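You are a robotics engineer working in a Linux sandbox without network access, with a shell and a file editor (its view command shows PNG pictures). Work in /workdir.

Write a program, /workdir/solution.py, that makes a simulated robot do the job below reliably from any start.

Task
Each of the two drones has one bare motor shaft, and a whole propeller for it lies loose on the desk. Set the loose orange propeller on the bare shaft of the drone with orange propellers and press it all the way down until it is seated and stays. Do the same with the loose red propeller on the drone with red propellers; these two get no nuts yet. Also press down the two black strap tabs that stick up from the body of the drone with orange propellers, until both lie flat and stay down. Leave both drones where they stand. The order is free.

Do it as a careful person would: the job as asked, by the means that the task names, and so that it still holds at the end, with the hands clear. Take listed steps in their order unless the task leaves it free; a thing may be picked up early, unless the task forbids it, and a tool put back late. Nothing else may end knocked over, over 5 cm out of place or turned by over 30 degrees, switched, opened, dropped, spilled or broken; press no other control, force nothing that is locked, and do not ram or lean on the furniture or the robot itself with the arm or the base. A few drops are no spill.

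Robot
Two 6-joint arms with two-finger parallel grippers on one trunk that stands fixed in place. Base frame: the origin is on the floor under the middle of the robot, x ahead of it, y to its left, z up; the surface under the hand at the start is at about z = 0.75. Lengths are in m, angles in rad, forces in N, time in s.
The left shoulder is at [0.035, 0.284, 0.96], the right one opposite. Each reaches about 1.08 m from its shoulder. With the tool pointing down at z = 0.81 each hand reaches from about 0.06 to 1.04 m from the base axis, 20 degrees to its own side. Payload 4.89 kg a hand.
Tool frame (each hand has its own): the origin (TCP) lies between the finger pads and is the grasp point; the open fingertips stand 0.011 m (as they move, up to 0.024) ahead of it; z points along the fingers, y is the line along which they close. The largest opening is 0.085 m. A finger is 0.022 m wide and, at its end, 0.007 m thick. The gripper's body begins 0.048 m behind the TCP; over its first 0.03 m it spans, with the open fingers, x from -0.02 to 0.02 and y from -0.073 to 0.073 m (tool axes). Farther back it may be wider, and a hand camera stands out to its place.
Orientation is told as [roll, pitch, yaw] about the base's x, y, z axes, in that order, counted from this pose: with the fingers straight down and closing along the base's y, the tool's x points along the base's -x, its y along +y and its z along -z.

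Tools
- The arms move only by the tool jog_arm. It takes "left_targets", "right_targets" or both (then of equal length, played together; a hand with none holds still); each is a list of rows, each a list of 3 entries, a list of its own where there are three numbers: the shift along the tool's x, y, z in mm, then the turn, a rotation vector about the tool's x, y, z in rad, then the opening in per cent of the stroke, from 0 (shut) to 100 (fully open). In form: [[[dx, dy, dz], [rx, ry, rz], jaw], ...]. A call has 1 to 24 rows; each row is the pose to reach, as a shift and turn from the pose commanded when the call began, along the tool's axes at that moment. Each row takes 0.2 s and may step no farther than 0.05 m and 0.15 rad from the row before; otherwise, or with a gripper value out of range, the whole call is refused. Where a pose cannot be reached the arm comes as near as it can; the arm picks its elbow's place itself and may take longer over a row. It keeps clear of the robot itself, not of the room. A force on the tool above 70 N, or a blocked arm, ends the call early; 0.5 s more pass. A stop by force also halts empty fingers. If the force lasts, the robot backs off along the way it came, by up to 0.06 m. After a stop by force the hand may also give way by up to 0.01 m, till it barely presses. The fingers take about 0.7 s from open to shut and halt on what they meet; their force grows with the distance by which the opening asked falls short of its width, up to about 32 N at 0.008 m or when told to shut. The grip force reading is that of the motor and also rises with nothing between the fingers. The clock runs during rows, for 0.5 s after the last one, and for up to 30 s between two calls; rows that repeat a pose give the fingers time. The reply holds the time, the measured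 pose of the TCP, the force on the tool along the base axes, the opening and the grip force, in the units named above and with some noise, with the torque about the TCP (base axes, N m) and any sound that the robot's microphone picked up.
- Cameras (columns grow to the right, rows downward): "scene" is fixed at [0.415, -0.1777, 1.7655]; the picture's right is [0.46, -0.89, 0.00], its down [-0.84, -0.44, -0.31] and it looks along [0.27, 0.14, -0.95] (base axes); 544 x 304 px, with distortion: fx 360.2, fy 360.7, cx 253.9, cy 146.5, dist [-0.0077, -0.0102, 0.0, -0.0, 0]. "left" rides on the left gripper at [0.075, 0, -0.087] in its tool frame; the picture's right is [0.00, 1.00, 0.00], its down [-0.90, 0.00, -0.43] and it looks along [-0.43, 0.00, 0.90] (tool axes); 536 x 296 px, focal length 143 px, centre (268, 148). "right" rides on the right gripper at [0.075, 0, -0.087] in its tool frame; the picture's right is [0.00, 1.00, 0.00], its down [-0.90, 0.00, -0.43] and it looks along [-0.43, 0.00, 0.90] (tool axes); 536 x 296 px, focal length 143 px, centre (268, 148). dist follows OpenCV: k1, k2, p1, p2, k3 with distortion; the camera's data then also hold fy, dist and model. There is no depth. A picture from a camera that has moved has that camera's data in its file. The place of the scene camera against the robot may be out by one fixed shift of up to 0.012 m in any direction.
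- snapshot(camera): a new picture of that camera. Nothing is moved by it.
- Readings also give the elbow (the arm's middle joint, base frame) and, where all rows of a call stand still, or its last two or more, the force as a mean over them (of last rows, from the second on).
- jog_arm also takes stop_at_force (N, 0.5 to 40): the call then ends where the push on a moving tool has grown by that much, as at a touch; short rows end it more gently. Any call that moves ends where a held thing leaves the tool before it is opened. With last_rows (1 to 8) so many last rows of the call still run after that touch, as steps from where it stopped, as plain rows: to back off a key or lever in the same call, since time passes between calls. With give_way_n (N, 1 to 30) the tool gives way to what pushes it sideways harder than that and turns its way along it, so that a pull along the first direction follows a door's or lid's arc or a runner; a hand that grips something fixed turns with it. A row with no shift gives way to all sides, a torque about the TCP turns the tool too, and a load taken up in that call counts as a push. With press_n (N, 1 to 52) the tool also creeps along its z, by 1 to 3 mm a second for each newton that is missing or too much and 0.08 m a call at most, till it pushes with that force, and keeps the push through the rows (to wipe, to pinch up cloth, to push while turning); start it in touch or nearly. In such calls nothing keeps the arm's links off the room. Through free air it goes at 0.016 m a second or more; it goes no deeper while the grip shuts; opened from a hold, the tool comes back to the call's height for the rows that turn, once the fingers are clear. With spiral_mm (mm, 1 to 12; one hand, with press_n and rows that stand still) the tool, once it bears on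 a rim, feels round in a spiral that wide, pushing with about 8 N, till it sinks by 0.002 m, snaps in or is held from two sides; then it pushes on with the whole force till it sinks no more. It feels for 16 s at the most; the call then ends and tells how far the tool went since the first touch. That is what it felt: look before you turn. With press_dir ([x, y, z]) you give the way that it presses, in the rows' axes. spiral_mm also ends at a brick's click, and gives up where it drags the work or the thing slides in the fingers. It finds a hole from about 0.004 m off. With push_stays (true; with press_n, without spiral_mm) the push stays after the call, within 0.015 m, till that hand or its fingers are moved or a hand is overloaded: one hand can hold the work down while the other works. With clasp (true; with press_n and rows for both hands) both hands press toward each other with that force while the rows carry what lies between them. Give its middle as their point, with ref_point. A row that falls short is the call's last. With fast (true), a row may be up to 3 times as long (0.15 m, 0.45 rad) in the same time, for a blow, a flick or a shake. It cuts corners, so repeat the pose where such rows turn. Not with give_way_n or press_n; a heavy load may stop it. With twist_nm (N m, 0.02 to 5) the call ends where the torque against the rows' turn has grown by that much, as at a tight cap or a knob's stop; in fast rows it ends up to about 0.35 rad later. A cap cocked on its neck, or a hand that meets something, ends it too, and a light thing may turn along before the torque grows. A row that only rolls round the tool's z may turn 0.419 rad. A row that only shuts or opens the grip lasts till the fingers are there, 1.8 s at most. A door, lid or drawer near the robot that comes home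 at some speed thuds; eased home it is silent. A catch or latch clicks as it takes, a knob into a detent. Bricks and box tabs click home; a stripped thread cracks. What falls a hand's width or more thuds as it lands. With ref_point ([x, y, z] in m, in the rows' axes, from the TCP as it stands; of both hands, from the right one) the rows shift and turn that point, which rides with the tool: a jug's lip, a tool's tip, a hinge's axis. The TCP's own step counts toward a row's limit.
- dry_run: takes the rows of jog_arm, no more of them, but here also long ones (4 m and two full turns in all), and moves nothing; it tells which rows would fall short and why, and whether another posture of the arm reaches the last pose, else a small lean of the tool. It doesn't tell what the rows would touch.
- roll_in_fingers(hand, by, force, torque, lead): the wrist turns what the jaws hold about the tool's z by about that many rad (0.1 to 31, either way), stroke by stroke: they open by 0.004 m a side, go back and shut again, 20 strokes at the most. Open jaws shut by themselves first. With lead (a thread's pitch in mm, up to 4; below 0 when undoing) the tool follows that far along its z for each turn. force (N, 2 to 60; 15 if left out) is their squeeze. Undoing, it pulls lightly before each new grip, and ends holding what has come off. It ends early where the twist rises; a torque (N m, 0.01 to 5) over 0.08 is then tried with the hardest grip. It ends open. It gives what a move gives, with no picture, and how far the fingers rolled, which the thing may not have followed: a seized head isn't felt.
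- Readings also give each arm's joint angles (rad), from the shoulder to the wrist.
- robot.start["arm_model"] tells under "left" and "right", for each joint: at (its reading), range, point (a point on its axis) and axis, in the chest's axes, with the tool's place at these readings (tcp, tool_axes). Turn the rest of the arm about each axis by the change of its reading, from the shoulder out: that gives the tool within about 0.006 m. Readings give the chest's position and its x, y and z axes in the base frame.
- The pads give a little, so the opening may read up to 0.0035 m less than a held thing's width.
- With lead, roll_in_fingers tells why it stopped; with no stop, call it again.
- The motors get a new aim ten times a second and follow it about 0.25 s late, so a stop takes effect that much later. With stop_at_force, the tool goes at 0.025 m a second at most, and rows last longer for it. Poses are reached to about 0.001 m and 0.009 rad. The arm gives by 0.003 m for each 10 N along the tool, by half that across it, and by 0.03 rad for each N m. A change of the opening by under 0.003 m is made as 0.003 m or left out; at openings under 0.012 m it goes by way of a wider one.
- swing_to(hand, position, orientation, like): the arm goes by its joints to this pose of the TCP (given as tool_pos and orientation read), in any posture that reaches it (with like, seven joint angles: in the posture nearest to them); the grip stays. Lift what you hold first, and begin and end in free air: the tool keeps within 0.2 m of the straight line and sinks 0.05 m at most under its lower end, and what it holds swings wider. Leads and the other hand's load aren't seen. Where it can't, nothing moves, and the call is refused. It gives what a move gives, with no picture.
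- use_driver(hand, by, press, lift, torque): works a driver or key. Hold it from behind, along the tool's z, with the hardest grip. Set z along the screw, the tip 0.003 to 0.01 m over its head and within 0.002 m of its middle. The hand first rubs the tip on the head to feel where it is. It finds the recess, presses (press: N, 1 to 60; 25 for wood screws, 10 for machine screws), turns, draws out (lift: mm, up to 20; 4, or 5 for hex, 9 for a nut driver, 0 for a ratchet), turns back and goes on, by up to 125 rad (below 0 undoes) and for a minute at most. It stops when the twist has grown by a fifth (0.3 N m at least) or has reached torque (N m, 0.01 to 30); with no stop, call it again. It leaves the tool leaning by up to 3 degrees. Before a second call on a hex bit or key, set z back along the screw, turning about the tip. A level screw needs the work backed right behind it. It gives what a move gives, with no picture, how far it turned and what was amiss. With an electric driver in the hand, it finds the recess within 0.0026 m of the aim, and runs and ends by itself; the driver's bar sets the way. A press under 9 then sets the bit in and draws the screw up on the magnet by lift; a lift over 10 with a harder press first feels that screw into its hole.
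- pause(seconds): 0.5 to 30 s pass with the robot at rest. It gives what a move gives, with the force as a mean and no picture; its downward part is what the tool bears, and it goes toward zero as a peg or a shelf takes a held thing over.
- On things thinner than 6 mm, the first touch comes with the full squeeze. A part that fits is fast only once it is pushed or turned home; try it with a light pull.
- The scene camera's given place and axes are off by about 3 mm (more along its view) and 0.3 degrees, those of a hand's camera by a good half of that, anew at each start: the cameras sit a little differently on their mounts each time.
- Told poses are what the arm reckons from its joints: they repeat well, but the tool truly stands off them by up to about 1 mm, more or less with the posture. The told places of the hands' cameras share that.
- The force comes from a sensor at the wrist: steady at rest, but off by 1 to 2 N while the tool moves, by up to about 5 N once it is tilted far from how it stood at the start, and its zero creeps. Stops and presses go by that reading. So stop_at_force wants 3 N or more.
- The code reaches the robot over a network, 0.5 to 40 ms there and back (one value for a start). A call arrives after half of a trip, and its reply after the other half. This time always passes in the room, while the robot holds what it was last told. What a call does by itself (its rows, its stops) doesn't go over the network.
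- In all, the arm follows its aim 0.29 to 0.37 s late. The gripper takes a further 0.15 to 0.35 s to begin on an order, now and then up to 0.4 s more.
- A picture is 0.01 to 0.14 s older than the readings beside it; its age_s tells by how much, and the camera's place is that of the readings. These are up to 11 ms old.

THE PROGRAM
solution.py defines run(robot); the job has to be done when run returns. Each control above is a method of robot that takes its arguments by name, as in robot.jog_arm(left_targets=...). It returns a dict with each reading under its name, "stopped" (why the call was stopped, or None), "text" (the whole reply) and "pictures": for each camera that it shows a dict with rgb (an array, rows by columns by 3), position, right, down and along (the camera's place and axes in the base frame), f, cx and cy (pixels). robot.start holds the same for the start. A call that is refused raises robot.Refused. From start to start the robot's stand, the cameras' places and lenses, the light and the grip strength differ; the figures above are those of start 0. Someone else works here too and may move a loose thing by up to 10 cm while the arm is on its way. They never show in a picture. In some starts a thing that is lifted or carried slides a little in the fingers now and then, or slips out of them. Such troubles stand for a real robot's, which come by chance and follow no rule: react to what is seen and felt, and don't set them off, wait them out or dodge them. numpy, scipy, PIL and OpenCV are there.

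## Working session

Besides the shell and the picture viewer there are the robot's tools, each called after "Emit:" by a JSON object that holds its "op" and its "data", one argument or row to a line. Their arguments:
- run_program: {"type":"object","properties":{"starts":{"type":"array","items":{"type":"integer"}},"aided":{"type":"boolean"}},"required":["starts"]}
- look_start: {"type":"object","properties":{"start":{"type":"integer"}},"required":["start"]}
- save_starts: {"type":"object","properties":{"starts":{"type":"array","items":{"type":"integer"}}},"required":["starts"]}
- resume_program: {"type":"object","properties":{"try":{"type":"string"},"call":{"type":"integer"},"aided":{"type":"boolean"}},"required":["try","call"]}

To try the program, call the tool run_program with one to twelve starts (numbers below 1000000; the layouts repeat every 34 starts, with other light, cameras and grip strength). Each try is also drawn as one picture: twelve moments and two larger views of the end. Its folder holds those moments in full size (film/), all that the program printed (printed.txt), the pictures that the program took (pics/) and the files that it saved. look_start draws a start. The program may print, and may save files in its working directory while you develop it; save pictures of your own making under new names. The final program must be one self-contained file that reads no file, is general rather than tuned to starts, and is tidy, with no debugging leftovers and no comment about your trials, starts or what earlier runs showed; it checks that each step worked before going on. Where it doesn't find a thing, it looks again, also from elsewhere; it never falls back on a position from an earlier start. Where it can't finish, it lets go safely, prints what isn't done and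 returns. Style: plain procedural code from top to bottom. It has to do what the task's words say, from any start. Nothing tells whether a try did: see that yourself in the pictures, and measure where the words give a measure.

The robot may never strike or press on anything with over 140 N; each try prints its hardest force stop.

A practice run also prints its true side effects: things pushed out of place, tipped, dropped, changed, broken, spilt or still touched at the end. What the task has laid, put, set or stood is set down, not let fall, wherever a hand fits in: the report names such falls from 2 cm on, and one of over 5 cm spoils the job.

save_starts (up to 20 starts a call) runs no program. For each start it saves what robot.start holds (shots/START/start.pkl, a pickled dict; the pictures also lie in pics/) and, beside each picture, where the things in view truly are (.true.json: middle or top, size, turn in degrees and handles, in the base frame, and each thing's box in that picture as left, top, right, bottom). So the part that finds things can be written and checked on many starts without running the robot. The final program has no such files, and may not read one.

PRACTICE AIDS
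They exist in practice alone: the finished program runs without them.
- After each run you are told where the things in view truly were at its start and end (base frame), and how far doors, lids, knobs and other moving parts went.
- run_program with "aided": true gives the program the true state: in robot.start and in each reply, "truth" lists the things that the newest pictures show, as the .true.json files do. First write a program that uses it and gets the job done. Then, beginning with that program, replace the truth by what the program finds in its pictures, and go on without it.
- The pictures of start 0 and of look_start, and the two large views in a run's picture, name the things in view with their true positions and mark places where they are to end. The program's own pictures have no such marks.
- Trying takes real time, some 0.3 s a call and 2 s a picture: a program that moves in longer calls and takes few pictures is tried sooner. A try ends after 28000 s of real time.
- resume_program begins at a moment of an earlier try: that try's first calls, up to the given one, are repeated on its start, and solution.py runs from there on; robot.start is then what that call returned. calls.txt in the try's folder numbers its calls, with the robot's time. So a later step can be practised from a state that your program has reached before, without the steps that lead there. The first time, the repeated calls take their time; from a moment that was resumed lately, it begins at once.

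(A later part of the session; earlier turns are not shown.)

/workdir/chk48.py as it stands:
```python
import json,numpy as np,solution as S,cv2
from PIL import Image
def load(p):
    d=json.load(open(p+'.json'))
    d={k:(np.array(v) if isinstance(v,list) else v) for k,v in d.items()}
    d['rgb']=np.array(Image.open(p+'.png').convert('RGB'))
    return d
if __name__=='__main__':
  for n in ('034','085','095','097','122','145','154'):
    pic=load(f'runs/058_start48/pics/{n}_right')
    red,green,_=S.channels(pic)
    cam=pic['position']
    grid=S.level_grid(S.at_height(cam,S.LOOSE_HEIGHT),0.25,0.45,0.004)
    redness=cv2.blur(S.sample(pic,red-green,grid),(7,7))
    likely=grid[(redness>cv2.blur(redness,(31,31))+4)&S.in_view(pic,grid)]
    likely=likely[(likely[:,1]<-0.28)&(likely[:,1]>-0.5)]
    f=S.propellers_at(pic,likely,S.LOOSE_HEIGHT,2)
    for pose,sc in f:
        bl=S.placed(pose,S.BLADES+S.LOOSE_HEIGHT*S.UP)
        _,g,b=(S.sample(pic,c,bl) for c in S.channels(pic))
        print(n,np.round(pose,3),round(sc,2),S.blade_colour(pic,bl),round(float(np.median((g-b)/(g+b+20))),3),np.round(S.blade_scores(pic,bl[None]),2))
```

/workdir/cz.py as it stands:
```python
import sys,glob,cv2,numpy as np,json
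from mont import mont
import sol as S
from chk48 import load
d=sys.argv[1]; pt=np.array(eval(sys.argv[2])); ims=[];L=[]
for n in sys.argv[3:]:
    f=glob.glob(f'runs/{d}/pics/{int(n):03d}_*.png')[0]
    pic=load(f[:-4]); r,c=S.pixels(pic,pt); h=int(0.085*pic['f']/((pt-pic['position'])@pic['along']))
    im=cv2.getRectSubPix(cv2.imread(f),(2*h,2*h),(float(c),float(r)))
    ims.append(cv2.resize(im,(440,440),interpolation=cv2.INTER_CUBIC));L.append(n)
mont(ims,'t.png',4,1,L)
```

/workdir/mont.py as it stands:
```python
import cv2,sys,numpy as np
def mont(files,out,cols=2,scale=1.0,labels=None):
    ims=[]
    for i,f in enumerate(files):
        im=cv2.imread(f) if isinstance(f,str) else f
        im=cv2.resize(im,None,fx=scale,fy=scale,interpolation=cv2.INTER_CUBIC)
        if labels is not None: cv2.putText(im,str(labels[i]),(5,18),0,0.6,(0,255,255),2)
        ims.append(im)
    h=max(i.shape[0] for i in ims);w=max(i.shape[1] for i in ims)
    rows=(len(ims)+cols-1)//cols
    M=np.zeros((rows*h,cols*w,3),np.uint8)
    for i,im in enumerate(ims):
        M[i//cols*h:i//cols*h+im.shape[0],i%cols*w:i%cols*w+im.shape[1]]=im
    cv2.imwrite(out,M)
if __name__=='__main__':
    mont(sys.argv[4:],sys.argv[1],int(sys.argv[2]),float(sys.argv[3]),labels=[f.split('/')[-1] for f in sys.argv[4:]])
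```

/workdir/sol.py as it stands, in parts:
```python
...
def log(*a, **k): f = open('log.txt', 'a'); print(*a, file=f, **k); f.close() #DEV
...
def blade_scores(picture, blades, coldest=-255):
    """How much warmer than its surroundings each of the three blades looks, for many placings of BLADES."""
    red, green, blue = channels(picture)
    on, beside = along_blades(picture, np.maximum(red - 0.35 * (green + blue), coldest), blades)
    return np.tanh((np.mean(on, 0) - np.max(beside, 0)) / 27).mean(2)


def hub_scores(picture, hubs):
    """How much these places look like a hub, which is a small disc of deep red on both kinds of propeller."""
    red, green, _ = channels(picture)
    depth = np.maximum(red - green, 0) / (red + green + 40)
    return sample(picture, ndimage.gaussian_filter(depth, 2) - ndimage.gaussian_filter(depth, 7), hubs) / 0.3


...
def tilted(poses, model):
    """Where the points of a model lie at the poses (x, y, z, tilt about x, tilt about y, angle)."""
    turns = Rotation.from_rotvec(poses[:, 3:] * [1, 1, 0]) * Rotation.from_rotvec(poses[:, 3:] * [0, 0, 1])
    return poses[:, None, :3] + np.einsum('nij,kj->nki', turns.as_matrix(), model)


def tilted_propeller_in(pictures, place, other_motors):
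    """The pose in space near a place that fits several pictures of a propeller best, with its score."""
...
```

```bash
cd /workdir; for s in 2 52 3; do echo == $s; grep -E "DROP|MOVED|REAL|drag |lift |held|no hold|blade \[|probe" runs/068_start$s/log.txt | cut -c1-130; done
```

```text
== 2
  held [0.7 2. ] 0.0137 21.2
DROP (0.011, 0.001) orange ([0.721, -0.186, 0.766], -101.0, 11, [0.751, 0.78])
  blade [ 0.695 -0.148  0.757] 0.029 taken 0.7795 0.0122 [ 0.1 -0.6  1.5] 0.8
  drag -161 139 0.043
  held [1.8 2.2] 0.0137 17.8
DROP (0.008, 0.006) orange ([0.741, -0.167, 0.77], 31.0, 32, [0.728, 0.811])
  blade [ 0.695 -0.162  0.763] 0.034 taken 0.7794 0.0166 [-0.4 -0.3  2.9] 20.9
  lift [-0.019 -0.007  0.012] 156
  held [0.8 1.6] 0.0137 20.9
DROP (0.018, -0.001) orange ([0.752, -0.161, 0.769], 23.0, 29, [0.73, 0.807])
  blade [ 0.706 -0.15   0.766] 0.02 taken 0.7794 0.0166 [-0.2 -1.4  2.1] 16.7
  lift [-0.02   0.     0.012] 149
  held [0.6 1.8] 0.0137 21.1
DROP (0.008, 0.0) orange ([0.75, -0.176, 0.776], 25.0, 29, [0.741, 0.812])
  blade [ 0.705 -0.167  0.766] 0.027 taken 0.7795 0.0158 [ 0.6 -1.5  2.2] 16.7
  lift [-0.02   0.003  0.012] 149
  held [0.7 2. ] 0.0137 21.3
  probe right depth 0.0 False [-0.07  0.28] False
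  probe right depth 0.9 False [-0.57 -0.23] False
  probe right depth 0.8 False [-0.2  -0.13] False
  probe right depth 1.1 False [0.46 0.39] False
  probe right depth 1.7 False [-0.48 -0.78] False
  probe right depth 1.8 False [-0.17  0.29] False
  probe right depth 1.9 False [-0.32 -0.02] False
  probe right depth 1.7 False [ 0.   -0.89] False
  held [0.8 2.1] 0.0137 21.5
  probe right depth 1.3 False [-0.71 -0.12] False
  probe right depth 1.9 False [ 0.14 -0.49] False
  probe right depth 2.0 False [0.23 0.17] False
  probe right depth 1.1 False [-0.23  0.21] False
  probe right depth 1.4 False [-0.34 -0.05] False
  probe right depth 2.1 False [-0.37  0.01] False
  probe right depth 2.0 False [-0.9 -0.4] False
  probe right depth 2.2 False [ 0.06 -0.59] False
  held [0.2 1.9] 0.0137 18.2
  probe right depth 11.2 True [-0.2  -0.28] False
  held [0.5 2.2] 0.0137 21.1
DROP (0.016, 0.004) red ([0.754, 0.163, 0.765], -59.0, 33, [0.72, 0.811])
  STOP stopped in row 5 (left hand): the held thing left the tool; the commanded pose is now the measured one [0.72   0.1666 0.779
  blade [0.719 0.166 0.758] 0.014 taken 0.7793 0.014 [ 0.3 -0.6  1.2] 2.8
  drag 161 -169 0.06
  held [0.3 1.7] 0.0137 21.3
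DROP (0.009, -0.002) red ([0.746, 0.183, 0.759], 71.0, 0, [0.755, 0.763])
  blade [0.704 0.16  0.753] 0.022 taken 0.7793 0.0122 [0.3 0.3 1.7] 0.2
  drag 139 -151 0.05
  held [2.1 1.5] 0.0137 19.0
DROP (0.017, -0.001) red ([0.735, 0.177, 0.769], -180.0, 26, [0.736, 0.802])
  blade [0.708 0.162 0.759] 0.021 taken 0.7792 0.0137 [0.  0.5 1.4] 3.6
  drag 145 -165 0.048
     drag_clear:757 z 0.781 w 0.0122 STOP ([0.727, 0.181, 0.762], -178.0, 13, [0.743, 0.782]) MOVED 3
  DRONE MOVED [-0.003  0.003 -0.041]
  blade [0.702 0.164 0.759] 0.023 taken 0.7792 0.0137 [0.  0.7 2.1] 3.4
  drag 135 -165 0.045
     drag_clear:757 z 0.781 w 0.0122  ([0.703, 0.213, 0.759], 177.0, 0, [0.755, 0.763]) MOVED 2
  held [3.6 1.9] 0.0133 17.4
DROP (-0.003, -0.003) red ([0.738, 0.186, 0.763], -59.0, 13, [0.745, 0.781])
  DRONE MOVED [ 0.001 -0.004  0.008]
== 52
  held [1.9 2.2] 0.0137 19.2
DROP (0.003, 0.002) orange ([0.732, -0.197, 0.786], -104.0, 30, [0.751, 0.821])
  blade [ 0.711 -0.163  0.764] 0.025 taken 0.7791 0.0163 [-0.1 -0.7  2.2] 18.1
  lift [-0.019  0.007  0.012] 143
  held [2.4 2. ] 0.0137 19.3
DROP (-0.011, 0.006) orange ([0.719, -0.217, 0.771], -96.0, 40, [0.72, 0.821])
     move_clear:785 z 0.781 w 0.0101  ([0.715, -0.212, 0.761], -100.0, 12, [0.741, 0.781]) MOVED 5
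  blade [ 0.7   -0.178  0.764] 0.024 taken 0.7806 0.0101 [-1.4 -1.7  4.7] 1.7
  drag 102 132 0.06
  DRONE MOVED [ 0.001 -0.001  0.042]
  blade [ 0.694 -0.169  0.757] 0.041 taken 0.779 0.0125 [-0.8 -0.7  2.2] 0.4
  drag 164 134 0.035
  blade [ 0.71  -0.231  0.756] 0.007 taken 0.779 0.0127 [-0.4 -0.6  1.6] 0.6
  drag -153 -93 0.043
  blade [ 0.671 -0.18   0.76 ] 0.055 taken 0.777 0.0125 [-0.1  0.1  1.7] 0.4
  drag -145 145 0.04
  held [2.1 1.4] 0.0137 18.9
DROP (-0.01, 0.003) orange ([0.67, -0.219, 0.756], -111.0, 5, [0.746, 0.767])
  blade [ 0.663 -0.237  0.754] 0.053 taken 0.777 0.0132 [-1.3 -0.8  1.5] 0.5
  drag -145 -115 0.02
  blade [ 0.659 -0.238  0.755] 0.057 taken 0.7767 0.0127 [-0.6 -1.1  1. ] 0.1
  drag -147 -117 0.02
  held [1.2 1.7] 0.0137 18.9
DROP (0.019, -0.005) orange ([0.74, -0.184, 0.78], -99.0, 24, [0.752, 0.808])
  blade [ 0.716 -0.149  0.763] 0.014 taken 0.779 0.0163 [-1.2 -1.4  3.9] 17.2
  lift [-0.02  -0.003  0.012] 145
  held [1.7 1.7] 0.0137 17.0
  probe right depth 11.5 True [ 0.01 -0.63] False
  held [1.6 1.9] 0.0137 18.0
DROP (-0.0, -0.006) red ([0.738, 0.179, 0.759], -58.0, 16, [0.735, 0.784])
  blade [0.704 0.181 0.759] 0.034 taken 0.7797 0.0125 [-0.2 -0.6  4.3] 1.4
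  drag 148 -162 0.04
  blade [0.702 0.185 0.757] 0.038 taken 0.7802 0.0103 [-0.7 -0.3  4.6] 3.6
  drag 133 -167 0.045
  blade [0.7   0.19  0.763] 0.043 taken 0.7792 0.0125 [ 0.6 -0.1  1.8] 0.1
  drag 131 -169 0.048
  held [1.4 0.9] 0.0137 18.7
DROP (0.003, 0.002) red ([0.757, 0.186, 0.775], 57.0, 33, [0.737, 0.814])
  blade [0.711 0.177 0.77 ] 0.027 taken 0.7791 0.0139 [-0.1 -1.3  2.1] 3.9
  drag 151 -169 0.043
  held [3.5 1.6] 0.0132 16.6
DROP (-0.003, -0.003) red ([0.728, 0.211, 0.758], -175.0, 7, [0.746, 0.771])
  blade [0.705 0.191 0.761] 0.039 taken 0.7791 0.0127 [ 0.3 -0.1  1.5] 0.2
  drag 173 -157 0.037
  blade [0.722 0.247 0.769] 0.021 taken 0.7768 0.0132 [ 0.7 -0.9  2.1] 0.4
  drag 117 77 0.045
  blade [0.711 0.258 0.762] 0.036 taken 0.7772 0.0132 [-0.3 -0.6  1.1] 0.1
  drag 123 83 0.03
  blade [0.667 0.214 0.757] 0.066 taken 0.7791 0.0132 [ 0.8 -0.9  3.1] 0.5
  drag 106 -154 0.027
  held [1.5 2.1] 0.0137 18.6
DROP (0.004, -0.004) red ([0.738, 0.17, 0.759], -54.0, 12, [0.739, 0.779])
  blade [0.703 0.168 0.758] 0.028 taken 0.7791 0.012 [ 0.  -0.5  3.1] 0.1
  drag 143 -157 0.043
  held [3.3 1.6] 0.0137 19.6
  probe left depth 7.0 False [0.66 0.5 ] False
  probe left depth 7.2 False [0.24 0.25] False
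  probe left depth 6.9 False [-0.28 -0.87] False
  probe left depth 5.5 False [-0.05 -0.42] False
  probe left depth 10.4 True [-0.59  0.08] False
  DRONE MOVED [-0.002 -0.002 -0.069]
== 3
  held [3.7 1.4] 0.0136 16.3
DROP (-0.006, 0.001) orange ([0.681, -0.198, 0.786], -97.0, 30, [0.751, 0.821])
  blade [ 0.657 -0.169  0.768] 0.026 taken 0.7794 0.0164 [0. 1. 3.] 16.8
  lift [-0.019  0.007  0.012] 148
  held [3.5 1.5] 0.0136 16.4
DROP (0.017, -0.005) orange ([0.688, -0.18, 0.785], -93.0, 37, [0.751, 0.819])
  blade [ 0.66  -0.153  0.767] 0.02 taken 0.7793 0.0164 [-0.2  1.   3. ] 17.3
  lift [-0.02   0.     0.012] 152
  held [3.4 1.4] 0.0136 15.9
DROP (-0.01, -0.005) orange ([0.676, -0.182, 0.777], -90.0, 26, [0.75, 0.805])
  STOP stopped in row 5 (right hand): the held thing left the tool; the commanded pose is now the measured one [ 0.6466 -0.1548  0
     move_clear:785 z 0.780 w 0.0139 STOP ([0.675, -0.185, 0.764], -86.0, 10, [0.75, 0.778]) MOVED 2
  blade [ 0.647 -0.154  0.762] 0.033 taken 0.7796 0.0139 [-1.1 -0.4  1.1] 2.4
  drag -147 153 0.043
     drag_clear:757 z 0.781 w 0.0127  ([0.665, -0.205, 0.765], -69.0, 9, [0.753, 0.777]) MOVED 14
  DRONE MOVED [-0.015 -0.004  0.099]
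  blade [ 0.625 -0.184  0.769] 0.044 taken 0.7772 0.0155 [-0.2 -1.1  3.4] 15.2
  lift [-0.013 -0.015  0.012] 168
     lift_clear:770 z 0.789 w 0.0152  ([0.652, -0.221, 0.771], -69.0, 9, [0.757, 0.785]) MOVED 20
     lift_clear:770 z 0.835 w 0.0155  ([0.65, -0.221, 0.806], -71.0, 30, [0.77, 0.842]) MOVED 4
     lift_clear:770 z 0.835 w 0.0155 STOP ([0.659, -0.251, 0.804], -71.0, 32, [0.765, 0.844]) MOVED 28
  DRONE MOVED [-0.02  -0.03   0.171]
  STOP stopped in row 5 (right hand): the held thing left the tool; the commanded pose is now the measured one [ 0.5999 -0.2178  0
  blade [ 0.6   -0.218  0.766] 0.052 taken 0.7743 0.0149 [0.8 1.4 1.1] 3.2
  drag -107 163 0.022
  STOP stopped in row 2 (right hand): the held thing left the tool; the commanded pose is now the measured one [ 0.5996 -0.2178  0
  blade [ 0.595 -0.231  0.76 ] 0.064 taken 0.7744 0.0127 [-0.1  1.4  1.7] 0.6
  drag -82 178 0.022
  held [3.4 1.9] 0.0136 16.4
DROP (-0.008, -0.003) orange ([0.666, -0.236, 0.762], 44.0, 17, [0.739, 0.786])
  blade [ 0.623 -0.238  0.754] 0.04 taken 0.7775 0.0161 [-0.5  0.5  3. ] 17.8
  lift [-0.02  -0.003  0.012] 165
  STOP stopped in row 2 (right hand): the held thing left the tool; the commanded pose is now the measured one [ 0.6105 -0.2457  0
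  blade [ 0.611 -0.246  0.762] 0.049 taken 0.7746 0.0093 [-0.5  0.1  2.7] 5.2
  lift [-0.007 -0.019  0.012] 176
     lift_clear:770 z 0.780 w 0.0047 STOP ([0.642, -0.241, 0.787], 72.0, 49, [0.744, 0.83]) MOVED 3
     move_clear:795 z 0.781 w 0.0267  ([0.639, -0.225, 0.757], 86.0, 1, [0.752, 0.762]) MOVED 10
  DRONE MOVED [0.006 0.012 0.024]
  blade [ 0.64  -0.205  0.76 ] 0.021 taken 0.7793 0.0133 [0.5 0.5 1.5] 0.7
  drag -85 85 0.02
  blade [ 0.639 -0.207  0.762] 0.023 taken 0.7792 0.0127 [0.9 0.2 1.6] 0.0
  drag -84 86 0.02
  blade [ 0.608 -0.26   0.764] 0.056 taken 0.7757 0.0115 [-1.4  0.   5.7] 10.0
  lift [ 0.007 -0.019  0.012] -153
     move_clear:795 z 0.779 w 0.0267  ([0.623, -0.225, 0.76], 113.0, 6, [0.748, 0.771]) MOVED 2
     move_clear:785 z 0.779 w 0.0136  ([0.623, -0.224, 0.762], 112.0, 6, [0.751, 0.773]) MOVED 4
  blade [ 0.667 -0.244  0.755] 0.011 taken 0.7792 0.0136 [0.4 0.  1.9] 2.3
  drag -175 -5 0.025
  blade [ 0.601 -0.262  0.75 ] 0.061 taken 0.7762 0.0112 [-1.3  0.4  5.2] 7.9
  lift [-0.007 -0.019  0.012] -135
  blade [ 0.606 -0.271  0.76 ] 0.057 taken 0.7766 0.0124 [0.2 0.8 0.2] 0.1
  drag -154 -124 0.02
  blade [ 0.619 -0.208  0.754] 0.046 taken 0.7773 0.0133 [0.5 1.1 1.4] 0.1
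  drag -93 107 0.02
  blade [ 0.613 -0.213  0.755] 0.052 taken 0.7774 0.0133 [0.4 0.7 0.8] 0.3
  drag -88 112 0.02
  blade [ 0.659 -0.25   0.759] 0.016 taken 0.7787 0.0124 [-0.5  0.4  0.7] 0.1
  drag -100 0 0.02
  held [2.3 1.6] 0.0136 15.7
  probe right depth -2.2 False [ 0.19 -0.58] False
  probe right depth -1.8 False [-0.05 -0.08] False
  probe right depth 10.7 True [-0.38 -0.46] False
  DRONE MOVED [-0.001 -0.002  0.042]
  held [2.8 1.6] 0.0136 15.8
DROP (0.01, -0.0) red ([0.69, 0.164, 0.759], -52.0, 11, [0.741, 0.777])
  blade [0.658 0.159 0.752] 0.022 taken 0.7786 0.0127 [ 1.8 -0.2  1.5] 0.3
  drag 131 -159 0.06
  held [4.9 1.7] 0.0133 14.8
DROP (-0.005, 0.001) red ([0.696, 0.197, 0.764], 60.0, 16, [0.744, 0.785])
  blade [0.651 0.181 0.755] 0.041 taken 0.7786 0.0133 [1.1 0.9 2. ] 1.3
  drag 137 -163 0.04
  held [4.2 1.7] 0.0136 16.6
DROP (0.018, -0.006) red ([0.687, 0.182, 0.771], -176.0, 28, [0.735, 0.807])
  blade [0.664 0.163 0.765] 0.019 taken 0.7791 0.0124 [0.1 0.1 4.2] 4.7
  drag 148 -162 0.048
  blade [0.654 0.166 0.762] 0.029 taken 0.7786 0.0127 [1.5 1.  2.7] 0.4
  drag 135 -155 0.048
  held [4.7 1.7] 0.0133 16.0
DROP (-0.006, -0.006) red ([0.691, 0.192, 0.761], -57.0, 7, [0.75, 0.772])
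  blade [0.661 0.189 0.76 ] 0.039 taken 0.7787 0.0124 [0.  1.5 4.5] 0.4
  drag 172 -158 0.037
  blade [0.679 0.244 0.762] 0.016 taken 0.7767 0.0127 [-0.6  1.   2.9] 1.0
  drag 118 78 0.05
  blade [0.666 0.263 0.76 ] 0.039 taken 0.7764 0.0127 [ 0.4 -0.6  3.2] 0.5
  drag 165 85 0.022
  held [3.6 2.1] 0.0136 17.9
  probe left depth 10.6 True [-0.3  -0.16] False
```

```bash
cd /workdir && awk '/DROP \(-0.003, -0.003\) red/{f=1} f' runs/068_start2/log.txt | grep -v "tab " | head -40; echo; awk '/DROP \(-0.01, -0.005\) orange/{f=1} f' runs/068_start3/log.txt | grep -v "tab " | head -45
```

```text
DROP (-0.003, -0.003) red ([0.738, 0.186, 0.763], -59.0, 13, [0.745, 0.781])
  drone [ 0.814   0.1053 -0.152 ] [0.96 0.08 0.79 0.97]
  DRONE MOVED [ 0.001 -0.004  0.008]
  tilted [0.738 0.198 0.764] 12 0.43 3
  tilted [0.741 0.199 0.763] 22 0.48 3
  tilted [0.744 0.21  0.773] 37 0.4 3
  tilted [0.739 0.197 0.764] 11 0.45 3
  tilted [0.738 0.198 0.774] 29 0.46 3
  propeller red None
  drone [ 0.8139  0.106  -0.1595] [0.97 0.07 0.81 0.97]
  tilted [0.738 0.198 0.764] 12 0.45 3
  tilted [0.74  0.199 0.766] 21 0.48 3
  tilted [0.763 0.115 0.802] 80 0.35 0
  tilted [0.739 0.197 0.765] 13 0.44 3
  tilted [0.737 0.196 0.769] 17 0.45 3
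  propeller red None
  drone [ 0.8134  0.1057 -0.1633] [0.96 0.06 0.85 0.96]
  tilted [0.739 0.197 0.765] 19 0.45 3
  tilted [0.741 0.199 0.765] 23 0.47 3
  tilted [0.739 0.198 0.762] 11 0.46 3
  tilted [0.74  0.198 0.771] 28 0.45 3
  propeller red None
  drone [ 0.8144  0.1063 -0.1708] [0.96 0.07 0.78 0.96]
  tilted [0.739 0.198 0.763] 11 0.45 3
  tilted [0.74  0.199 0.766] 19 0.47 3
  tilted [0.738 0.198 0.762] 14 0.44 3
  tilted [0.738 0.197 0.764] 11 0.46 3
  propeller red None
  drone [ 0.8149  0.1064 -0.182 ] [0.96 0.06 0.77 0.96]
  tilted [0.763 0.116 0.801] 79 0.36 0
  tilted [0.741 0.2   0.765] 22 0.47 3
  tilted [0.738 0.198 0.769] 25 0.48 3
  tilted [0.74  0.199 0.761] 13 0.44 3
  tilted [0.738 0.197 0.775] 25 0.46 3
  tilted [0.738 0.198 0.763] 12 0.47 3
  propeller red None
  drone [ 0.8131  0.1058 -0.1633] [0.98 0.05 0.84 0.97]
  tilted [0.744 0.21  0.773] 36 0.4 3
  tilted [0.738 0.197 0.773] 20 0.46 3
  tilted [0.74  0.198 0.763] 16 0.46 3

DROP (-0.01, -0.005) orange ([0.676, -0.182, 0.777], -90.0, 26, [0.75, 0.805])
  drone [ 0.7768 -0.1271 -0.1558] [0.12 0.99 0.98 0.98]
  tilted [ 0.863 -0.088  0.774] 67 0.45 3
  tilted [ 0.678 -0.169  0.773] 36 0.85 3
  propeller orange [ 0.678 -0.169  0.773 -0.62  -0.005  0.495]
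RESCUE
     move_clear:781 z 0.900 w 0.0276  ([0.676, -0.182, 0.777], -90.0, 26, [0.75, 0.805]) 
     move_clear:781 z 0.811 w 0.0276  ([0.676, -0.182, 0.777], -90.0, 26, [0.75, 0.805]) 
     move_clear:784 z 0.779 w 0.0276 STOP ([0.674, -0.184, 0.766], -91.0, 12, [0.75, 0.781]) 
  STOP stopped in row 5 (right hand): the held thing left the tool; the commanded pose is now the measured one [ 0.6466 -0.1548  0.7796] 0.0139
     move_clear:785 z 0.780 w 0.0139 STOP ([0.675, -0.185, 0.764], -86.0, 10, [0.75, 0.778]) MOVED 2
  blade [ 0.647 -0.154  0.762] 0.033 taken 0.7796 0.0139 [-1.1 -0.4  1.1] 2.4
  drag -147 153 0.043
     drag_clear:756 z 0.781 w 0.0133  ([0.675, -0.185, 0.764], -85.0, 9, [0.751, 0.777]) 
     drag_clear:757 z 0.781 w 0.0127  ([0.665, -0.205, 0.765], -69.0, 9, [0.753, 0.777]) MOVED 14
     move_clear:795 z 0.781 w 0.0276  ([0.665, -0.205, 0.766], -70.0, 7, [0.753, 0.779]) 
  drone [ 0.7615 -0.1315 -0.0573] [-0.    0.99  0.98  0.86]
  DRONE MOVED [-0.015 -0.004  0.099]
  tilted [ 0.66  -0.192  0.768] 14 0.73 3
  propeller orange [ 0.66  -0.192  0.768 -0.228  0.099  0.845]
RESCUE
     move_clear:781 z 0.900 w 0.0276  ([0.665, -0.205, 0.766], -70.0, 7, [0.753, 0.779]) 
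     move_clear:781 z 0.819 w 0.0276  ([0.665, -0.205, 0.766], -70.0, 7, [0.753, 0.779]) 
     move_clear:784 z 0.777 w 0.0276 STOP ([0.665, -0.205, 0.766], -70.0, 7, [0.753, 0.779]) 
     move_clear:785 z 0.777 w 0.0155  ([0.665, -0.205, 0.766], -69.0, 7, [0.753, 0.778]) 
  blade [ 0.625 -0.184  0.769] 0.044 taken 0.7772 0.0155 [-0.2 -1.1  3.4] 15.2
     move_clear:791 z 0.777 w 0.0155  ([0.666, -0.205, 0.766], -69.0, 7, [0.753, 0.778]) 
  lift [-0.013 -0.015  0.012] 168
     lift_clear:770 z 0.789 w 0.0152  ([0.652, -0.221, 0.771], -69.0, 9, [0.757, 0.785]) MOVED 20
     lift_clear:770 z 0.835 w 0.0155  ([0.65, -0.221, 0.806], -71.0, 30, [0.77, 0.842]) MOVED 4
     lift_clear:770 z 0.835 w 0.0155 STOP ([0.659, -0.251, 0.804], -71.0, 32, [0.765, 0.844]) MOVED 28
     move_clear:795 z 0.835 w 0.0267  ([0.638, -0.243, 0.758], -77.0, 3, [0.75, 0.766]) 
  drone [ 0.741  -0.161   0.1135] [0.07 0.98 0.98 0.99]
  DRONE MOVED [-0.02  -0.03   0.171]
  tilted [ 0.634 -0.229  0.765] 11 0.76 3
  propeller orange [ 0.634 -0.229  0.765 -0.178  0.059  0.753]
RESCUE
     move_clear:781 z 0.900 w 0.0276  ([0.638, -0.243, 0.758], -77.0, 3, [0.75, 0.766]) 
     move_clear:781 z 0.815 w 0.0276  ([0.638, -0.243, 0.758], -77.0, 3, [0.75, 0.766]) 
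     move_clear:784 z 0.774 w 0.0276 STOP ([0.638, -0.243, 0.758], -77.0, 3, [0.75, 0.766]) 
  STOP stopped in row 5 (right hand): the held thing left the tool; the commanded pose is now the measured one [ 0.5999 -0.2178  0.7743] 0.0149
     move_clear:785 z 0.774 w 0.0149 STOP ([0.639, -0.243, 0.758], -76.0, 3, [0.751, 0.766]) 
  blade [ 0.6   -0.218  0.766] 0.052 taken 0.7743 0.0149 [0.8 1.4 1.1] 3.2
  drag -107 163 0.022
  STOP stopped in row 2 (right hand): the held thing left the tool; the commanded pose is now the measured one [ 0.5996 -0.2178  0.7756] 0.0149
```

```bash
cd /workdir && cat > idx.py <<'P'
import glob,json,numpy as np,sys
for f in sorted(glob.glob(f'runs/{sys.argv[1]}/pics/*.json'),key=lambda f:int(f.split('/')[-1].split('_')[0])):
    n=int(f.split('/')[-1].split('_')[0])
    if int(sys.argv[2])<=n<=int(sys.argv[3]):
        p=json.load(open(f))['position']; print(n,*np.round(np.array(p)*1000).astype(int),end=' | ')
P
python idx.py 068_start3 170 300; ls runs/068_start2/pics | tail -3; ls runs/068_start2/pics/*.png | wc -l
```

```text
170 696 -382 895 | 175 705 -392 909 | 181 702 -218 1016 | 184 777 -130 1052 | 186 701 -383 1081 | 188 768 -35 1010 | 190 740 -81 1012 | 192 740 50 1011 | 195 713 -228 1010 | 197 634 -297 1012 | 199 634 -157 1012 | 201 580 -121 988 | 203 581 -120 899 | 206 581 -121 868 | 208 580 -121 868 | 210 580 -121 869 | 212 545 -145 870 | 214 545 -145 870 | 217 777 -127 1052 | 220 761 -132 1051 | 222 703 -383 1081 | 224 680 -188 1012 | 226 602 -258 1012 | 228 601 -119 1012 | 230 553 -170 988 | 233 552 -169 907 | 235 553 -169 865 | 237 553 -168 866 | 239 553 -169 866 | 241 540 -184 877 | 243 540 -184 923 | 245 549 -216 923 | 248 550 -216 924 | 251 762 -132 1052 | 253 742 -159 1052 | 255 702 -383 1080 | 257 654 -228 1011 | 259 572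 -298 1012 | 261 574 -158 1012 | 264 528 -197 988 | 266 528 -197 903 | 268 529 -197 862 | 270 529 -196 863 | 272 528 -196 864 | 274 524 -208 864 | 276 524 -208 864 | 280 742 -162 1052 | 282 700 -382 1082 | 284 648 -232 1012 | 286 568 -303 1011 | 288 568 -162 1010 | 290 521 -229 989 | 292 521 -229 897 | 295 520 -230 862 | 297 520 -230 863 | 299 520 -230 864 | 997_left.png
999_left.json
999_left.png
733
```

```bash
cd /workdir && python cz.py 068_start3 "[0.675,-0.185,0.77]" 195 197 199 203 224 226 228 233 257 259 261 266
```

```text
(no output)
```

View /workdir/t.png

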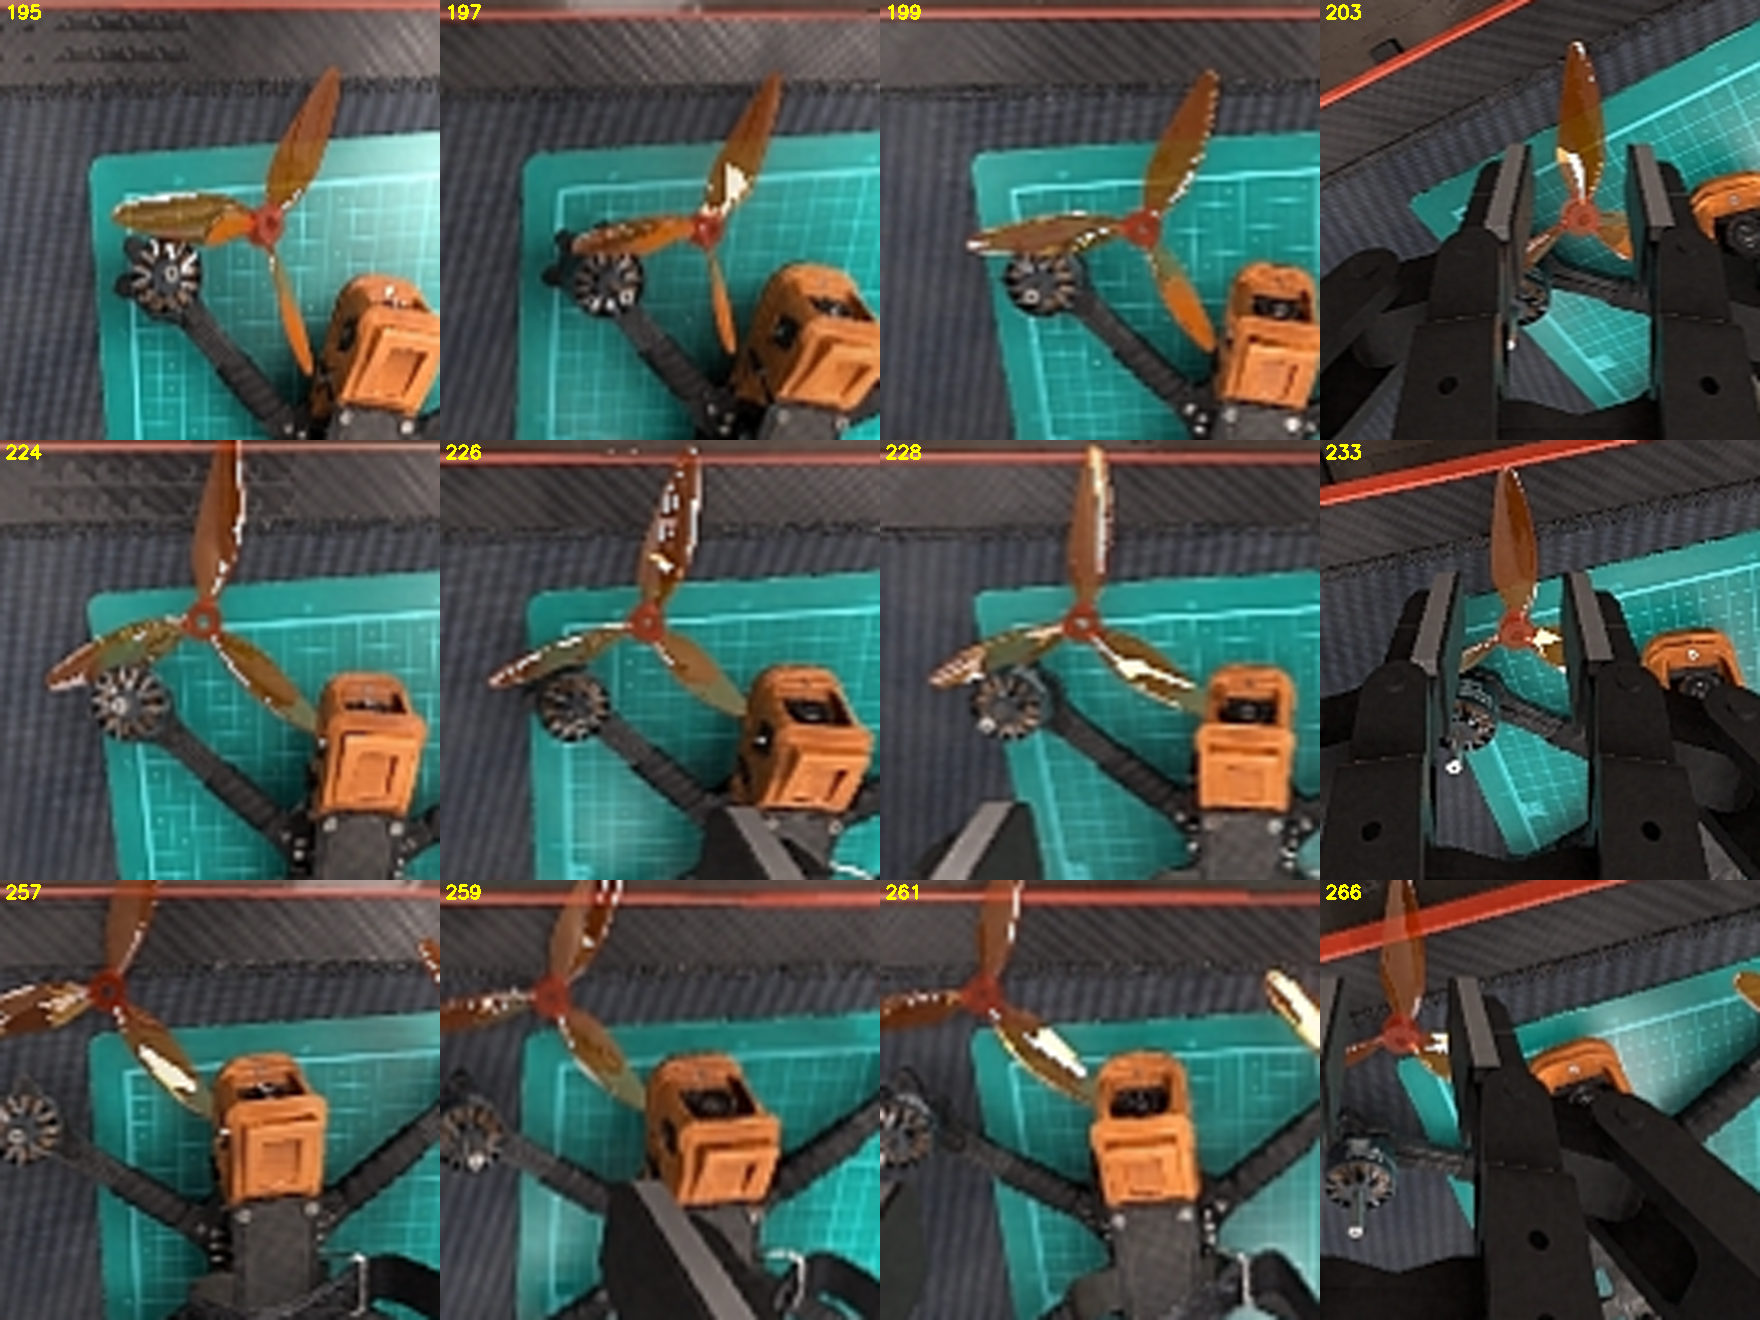

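```bash
cd /workdir && cat > drags.py <<'P'
import re,sys,glob,numpy as np
def tr(l):
    m=re.search(r'\(\[(.*?)\], (\S+), (\S+),',l); return np.array(m[1].split(','),float),float(m[2]),float(m[3])
for f in sum([sorted(glob.glob(f'runs/{a}*/log.txt')) for a in sys.argv[1:]],[]):
    L=open(f).read().split('\n')
    for i,l in enumerate(L):
        if l.startswith('  drag '):
            d,b,n=map(float,l.split()[1:4])
            rows=[x for x in L[i+1:i+8] if x.startswith('     ')][:3]
            before=[x for x in L[i-6:i] if x.startswith('     ')][-1]
            try: (p0,y0,t0),(p1,y1,t1)=tr(before),tr(rows[2])
            except Exception: continue
            print(f[5:16],'red' if p0[1]>0 else 'ora','off %4d len %2d'%((d-b+180)%360-180,n*1000),'moved %2d'%(1000*np.linalg.norm((p1-p0)[:2])),'rot %4d'%((y1-y0+180)%360-180),'tilt',t0,t1,L[i-1].split('taken')[1][:16],'STOP' if 'STOP' in rows[1] else '',re.findall('MOVED \d+',' '.join(rows)))
P
python drags.py 068
```

```text
068_start2/ ora off   60 len 43 moved 11 rot   31 tilt 6.0 1.0  0.7795 0.0122 [  []
068_start2/ red off  -30 len 60 moved 61 rot   -3 tilt 33.0 0.0  0.7793 0.014 [   []
068_start2/ red off  -70 len 50 moved 48 rot   -2 tilt 1.0 0.0  0.7793 0.0122 [  []
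068_start2/ red off  -50 len 48 moved  4 rot    1 tilt 11.0 10.0  0.7792 0.0137 [ STOP ['MOVED 3']
068_start2/ red off  -60 len 45 moved 40 rot   -5 tilt 12.0 0.0  0.7792 0.0137 [  ['MOVED 2']
068_start3/ ora off   60 len 43 moved 22 rot   16 tilt 10.0 7.0  0.7796 0.0139 [  ['MOVED 14']
068_start3/ ora off   90 len 22 moved  5 rot   15 tilt 3.0 9.0  0.7743 0.0149 [ STOP []
068_start3/ ora off  100 len 22 moved 16 rot   11 tilt 9.0 1.0  0.7744 0.0127 [  []
068_start3/ ora off -170 len 20 moved  1 rot    0 tilt 1.0 1.0  0.7793 0.0133 [  []
068_start3/ ora off -170 len 20 moved  2 rot    1 tilt 1.0 1.0  0.7792 0.0127 [  []
068_start3/ ora off -170 len 25 moved  6 rot   -3 tilt 6.0 5.0  0.7792 0.0136 [ STOP []
068_start3/ ora off  -30 len 20 moved  4 rot  -11 tilt 5.0 3.0  0.7766 0.0124 [  []
068_start3/ ora off  160 len 20 moved  6 rot    9 tilt 4.0 3.0  0.7773 0.0133 [  []
068_start3/ ora off  160 len 20 moved  6 rot    9 tilt 3.0 3.0  0.7774 0.0133 [  []
068_start3/ ora off -100 len 20 moved  2 rot  -10 tilt 2.0 5.0  0.7787 0.0124 [ STOP []
068_start3/ red off  -70 len 60 moved 53 rot   -8 tilt 10.0 7.0  0.7786 0.0127 [  []
068_start3/ red off  -60 len 40 moved 33 rot   -4 tilt 15.0 7.0  0.7786 0.0133 [  []
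068_start3/ red off  -50 len 48 moved  8 rot    0 tilt 10.0 0.0  0.7791 0.0124 [ STOP []
068_start3/ red off  -70 len 48 moved 43 rot   -4 tilt 0.0 0.0  0.7786 0.0127 [  []
068_start3/ red off  -30 len 37 moved 22 rot   -4 tilt 7.0 0.0  0.7787 0.0124 [  []
068_start3/ red off   40 len 50 moved 19 rot    6 tilt 0.0 3.0  0.7767 0.0127 [ STOP []
068_start3/ red off   80 len 22 moved 10 rot    3 tilt 6.0 3.0  0.7764 0.0127 [ STOP []
068_start52 ora off  -30 len 60 moved  3 rot   -4 tilt 12.0 8.0  0.7806 0.0101 [ STOP []
068_start52 ora off   30 len 35 moved  3 rot   13 tilt 8.0 1.0  0.779 0.0125 [-  []
068_start52 ora off  -60 len 43 moved 12 rot   -3 tilt 5.0 1.0  0.779 0.0127 [- STOP []
068_start52 ora off   70 len 40 moved  1 rot   45 tilt 9.0 5.0  0.777 0.0125 [-  []
068_start52 ora off  -30 len 20 moved  4 rot   -3 tilt 5.0 8.0  0.777 0.0132 [-  []
068_start52 ora off  -30 len 20 moved  6 rot    1 tilt 8.0 6.0  0.7767 0.0127 [  []
068_start52 red off  -50 len 40 moved  1 rot   -4 tilt 11.0 16.0  0.7797 0.0125 [ STOP []
068_start52 red off  -60 len 45 moved  3 rot   -2 tilt 7.0 0.0  0.7802 0.0103 [ STOP []
068_start52 red off  -60 len 48 moved 36 rot  -16 tilt 1.0 3.0  0.7792 0.0125 [  []
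068_start52 red off  -40 len 43 moved 45 rot    4 tilt 33.0 0.0  0.7791 0.0139 [  []
068_start52 red off  -30 len 37 moved 21 rot   -5 tilt 7.0 0.0  0.7791 0.0127 [  []
068_start52 red off   40 len 45 moved 14 rot    3 tilt 0.0 3.0  0.7768 0.0132 [ STOP []
068_start52 red off   40 len 30 moved  8 rot    3 tilt 3.0 3.0  0.7772 0.0132 [ STOP []
068_start52 red off -100 len 27 moved 19 rot  -29 tilt 3.0 3.0  0.7791 0.0132 [  []
068_start52 red off  -60 len 43 moved 40 rot    0 tilt 10.0 0.0  0.7791 0.012 [   []/workdir/drags.py:13: SyntaxWarning: invalid escape sequence '\d'
  print(f[5:16],'red' if p0[1]>0 else 'ora','off %4d len %2d'%((d-b+180)%360-180,n*1000),'moved %2d'%(1000*np.linalg.norm((p1-p0)[:2])),'rot %4d'%((y1-y0+180)%360-180),'tilt',t0,t1,L[i-1].split('taken')[1][:16],'STOP' if 'STOP' in rows[1] else '',re.findall('MOVED \d+',' '.join(rows)))
```

```bash
cd /workdir && cat > hubs.py <<'P'
import re,sys,glob,numpy as np
def tr(l):
    m=re.search(r'\(\[(.*?)\], (\S+), (\S+),',l); return np.array(m[1].split(','),float),float(m[2]),float(m[3])
for f in sum([sorted(glob.glob(f'runs/{a}*/log.txt')) for a in sys.argv[1:]],[]):
    for blk in open(f).read().split('RESCUE')[1:]:
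        rows=[l for l in blk.split('\n') if 'move_by_hub:' in l]
        if not rows: continue
        by=[l.strip() for l in blk.split('\n') if l.startswith('  by hub')]
        fl=re.findall(r'floor (\S+)',blk)
        p0,y0,t0=tr(rows[0]); p1,y1,t1=tr(rows[-1])
        print(f[5:16],'red' if p0[1]>0 else 'ora','tilt %2d'%t0,fl[0][:6] if fl else '',by[0][7:36] if by else '','| moved %3d'%(1000*np.linalg.norm((p1-p0)[:2])),[(l.split(':')[1][:3],l.split('MOVED')[1]) for l in rows if 'MOVED' in l])
P
python hubs.py 064 065
```

```text
064_start1/ ora tilt 13 0.7546 2.17 1 0.005 0.0183 17.4 [-0. | moved  47 [('734', ' 16')]
064_start1/ ora tilt  9 0.7534 -0.93 -1 0.023 0.0136 18.3 [- | moved 243 []
064_start1/ red tilt 11 0.7545 -2.54 1 0.004 0.0133 17.3 [ 1 | moved 192 [('734', ' 4'), ('738', ' 2')]
064_start1/ red tilt  0 0.7549 -2.3 1 0.003 0.0136 18.4 [ 1. | moved 205 []
064_start2/ ora tilt  0 0.7548 2.16 -1 0.018 0.0137 19.6 [ 1 | moved 160 []
064_start2/ ora tilt  0 0.7547 2.14 1 0.003 0.0137 21.6 [ 0. | moved 209 []
064_start2/ red tilt  8 0.7549 1.74 1 0.008 0.0137 18.4 [0.4 | moved 212 [('738', ' 4')]
064_start2/ red tilt  0 0.7548 -2.32 1 0.008 0.0137 20.6 [-0 | moved 217 []
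064_start2/ red tilt  0 0.7500 0.97 -1 0.028 0.0137 17.5 [-0 | moved  25 []
064_start2/ red tilt  0 0.7501 1.0 -1 0.026 0.0137 17.2 [-0. | moved   0 []
064_start2/ red tilt  0 0.7501 2.02 1 0.038 0.0137 15.1 [0.9 | moved   3 []
064_start2/ red tilt  0 0.7499 -0.08 1 0.005 0.0137 15.0 [-0 | moved   5 []
064_start2/ red tilt  0 0.7498 0.66 -1 0.032 0.0137 14.4 [-0 | moved  23 []
064_start2/ red tilt  0 0.7496 0.69 -1 0.025 0.0137 14.8 [-0 | moved   2 []
064_start2/ red tilt  4 0.7500 1.71 1 0.033 0.0133 15.8 [0.3 | moved   5 []
064_start2/ red tilt  5 0.7497 -2.41 1 0.02 0.0137 17.8 [0.1 | moved   6 []
064_start2/ red tilt  0 0.7500 -0.65 1 0.008 0.0137 18.3 [0. | moved   9 []
064_start2/ red tilt 17 0.7502 0.37 -1 0.024 0.0083 0.0 [-0. | moved  16 []
064_start2/ red tilt  0 0.7498 0.52 -1 0.028 0.0137 15.1 [-0 | moved   5 []
064_start2/ red tilt  0 0.7500 1.67 1 0.035 0.0137 21.2 [-0. | moved  11 []
064_start2/ red tilt  6 0.7503 -2.4 1 0.016 0.0137 18.4 [ 0. | moved   8 []
064_start2/ red tilt  0 0.7501 -1.6 -1 0.015 0.0137 16.1 [ 0 | moved  13 [('738', ' 3')]
064_start2/ red tilt 17 0.7500 -1.56 -1 0.008 0.0133 15.8 [  | moved   1 []
064_start2/ red tilt  5 0.7499 -2.45 1 0.018 0.0137 14.7 [ 0 | moved   6 []
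064_start52 ora tilt  1 0.7548 2.34 1 0.005 0.0137 17.7 [-2. | moved 189 []
064_start52 ora tilt 28 0.7649 failed 2.3 1 0.002 0.76492831 | moved   0 []
064_start52 ora tilt  1 0.7549 1.88 -1 0.009 0.0137 20.3 [-2 | moved 166 []
064_start52 red tilt 15 0.7548 -2.49 1 0.01 0.0079 20.3 [-0. | moved  11 [('734', ' 7')]
064_start52 red tilt  9 0.7548 -2.36 1 0.008 0.0127 18.1 [-1 | moved 187 []
064_start52 red tilt 16 0.7741 failed -1.66 -1 0.003 0.77411 | moved   1 [('734', ' 4')]
064_start52 red tilt  0 0.7690 failed -1.66 -1 0.005 0.76901 | moved   0 []
064_start52 red tilt  0 0.7688 failed -1.67 -1 0.006 0.76881 | moved   0 []
064_start52 red tilt  0 0.7685 failed -1.86 -1 0.005 0.76859 | moved   0 []
064_start52 red tilt  0 0.7681 failed 2.35 -1 0.006 0.768158 | moved   0 []
064_start52 red tilt  0 0.7546 -1.84 -1 0.006 0.0132 17.6 [  | moved 173 [('734', ' 5'), ('738', ' 5')]
064_start52 red tilt 11 0.7548 -2.56 1 0.005 0.0137 17.5 [-1 | moved 191 [('734', ' 5')]
065_start1/ ora tilt 10 0.7547 2.13 1 0.006 0.0136 18.5 [ 0. | moved  26 [('737', ' 9'), ('741', ' 2')]
065_start1/ ora tilt  1 0.7547 1.93 1 0.025 0.0136 18.4 [ 0. | moved 208 []
065_start1/ red tilt 11 0.7545 -2.36 1 0.003 0.0136 17.7 [ 1 | moved 198 [('737', ' 9')]
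065_start1/ red tilt  9 0.7545 -2.58 1 0.007 0.0127 17.1 [ 3 | moved  14 [('737', ' 4'), ('741', ' 2')]
065_start1/ red tilt  0 0.7547 2.58 -1 0.007 0.0136 17.9 [ 3 | moved 190 [('741', ' 5')]
065_start1/ red tilt  9 0.7546 -2.42 1 0.005 0.0136 18.6 [ 1 | moved 205 []
065_start1/ red tilt  7 0.7545 -2.43 1 0.003 0.0127 16.5 [ 1 | moved  12 [('737', ' 3')]
065_start1/ red tilt  0 0.7544 2.69 -1 0.008 0.0136 17.4 [ 3 | moved 198 []
065_start2/ ora tilt 32 0.7603 failed 2.25 1 0.004 0.7603021 | moved   2 [('737', ' 2')]
065_start2/ ora tilt 29 0.7584 2.28 1 0.008 0.0169 24.9 [ 1. | moved 226 [('737', ' 13')]
065_start2/ ora tilt 25 0.7569 2.4 1 0.004 0.0079 1.6 [ 0.   | moved  10 [('737', ' 4'), ('737', ' 2')]
065_start2/ ora tilt 10 0.7547 2.23 1 0.005 0.0119 18.7 [ 1. | moved   8 [('737', ' 10'), ('737', ' 2')]
065_start2/ ora tilt  0 0.7545 2.32 1 0.016 0.0137 15.1 [ 1. | moved 190 []
065_start2/ red tilt 10 0.7549 -2.55 1 0.009 0.013 16.7 [-0. | moved   8 []
065_start2/ red tilt 11 0.7547 -2.51 1 0.005 0.0079 0.5 [-0. | moved   8 [('737', ' 4'), ('737', ' 3')]
065_start52 ora tilt 30 0.7665 failed 2.26 1 0.003 0.7665892 | moved   0 []
065_start52 ora tilt 29 0.7657 failed 2.27 1 0.005 0.7657281 | moved   1 []
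065_start52 ora tilt 29 0.7657 failed 2.27 1 0.003 0.7657346 | moved   1 []
065_start52 red tilt 12 0.7548 -2.54 1 0.002 0.0137 18.7 [-0 | moved 190 [('737', ' 9'), ('741', ' 2')]
065_start52 red tilt  8 0.7529 -1.87 -1 0.006 0.0137 19.0 [- | moved 162 []
065_start52 red tilt  5 0.7548 1.91 1 0.003 0.0132 19.4 [-1. | moved 199 []
```

```bash
cd /workdir && python idx.py 068_start2 880 1000; grep -c . runs/068_start2/calls.txt
```

```text
880 786 227 1010 | 882 707 156 1010 | 884 706 297 1010 | 886 779 450 1079 | 888 779 200 1080 | 890 620 250 1081 | 892 781 194 1010 | 894 700 124 1010 | 896 702 263 1010 | 900 746 -6 1082 | 903 775 201 1010 | 905 696 130 1011 | 907 695 270 1010 | 910 780 -202 1082 | 912 619 -251 1082 | 914 780 -450 1081 | 917 797 113 1051 | 919 768 377 1079 | 921 809 137 1010 | 923 765 56 1011 | 925 765 195 1010 | 927 788 228 1010 | 929 708 158 1011 | 931 708 297 1010 | 933 780 451 1080 | 935 779 188 1009 | 937 698 120 1010 | 939 699 258 1010 | 941 779 200 1080 | 943 758 195 1011 | 945 678 126 1011 | 947 678 266 1010 | 950 619 249 1080 | 952 783 192 1010 | 954 703 123 1011 | 956 702 261 1010 | 959 746 -5 1082 | 962 776 199 1011 | 964 695 131 1010 | 966 697 270 1010 | 969 781 -201 1081 | 971 619 -251 1081 | 973 779 -451 1082 | 976 797 114 1050 | 978 768 376 1082 | 980 778 190 1010 | 982 697 120 1009 | 984 698 260 1010 | 986 784 226 1010 | 988 704 156 1010 | 990 704 296 1009 | 992 779 449 1080 | 995 778 201 1080 | 997 778 195 1010 | 999 698 125 1010 | 1757
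```

```bash
cd /workdir && python cz.py 068_start2 "[0.745,0.19,0.765]" 892 894 896 888 943 945 947 919 && python - <<'P'
import sol as S,numpy as np
from chk48 import load
np.set_printoptions(precision=2,suppress=True)
for ns in ((892,894,896),(943,945,947)):
    P=[load(f'runs/068_start2/pics/{n}_left') for n in ns]
    pose,sc=S.tilted_propeller_in(P,np.array([0.75,0.2,0.76]),np.array([[0.74,0.03,0.788],[0.9,0.19,0.788]]))
    print(np.round(pose,3),sc)
    for p in P: print(S.hub_scores(p,pose[None,:3]),S.blade_scores(p,S.tilted(pose[None],S.BLADES),12),S.blade_scores(p,S.tilted(pose[None],S.BLADES)))
P
```

```text
[ 0.74  0.2   0.77  0.05 -0.36 -0.76] 0.44529167
[0.55] [[0.12 0.53 0.7 ]] [[-0.41  0.53  1.  ]]
[0.53] [[0.32 0.35 0.85]] [[0.37 0.35 1.  ]]
[0.03] [[0.47 0.37 0.77]] [[-0.01  0.37  1.  ]]
[ 0.74  0.2   0.76  0.   -0.21 -0.74] 0.4555409
[0.52] [[0.31 0.45 0.85]] [[0.32 0.45 1.  ]]
[0.5] [[0.35 0.34 0.8 ]] [[0.39 0.34 1.  ]]
[0.05] [[0.28 0.54 0.77]] [[0.28 0.55 1.  ]]
```

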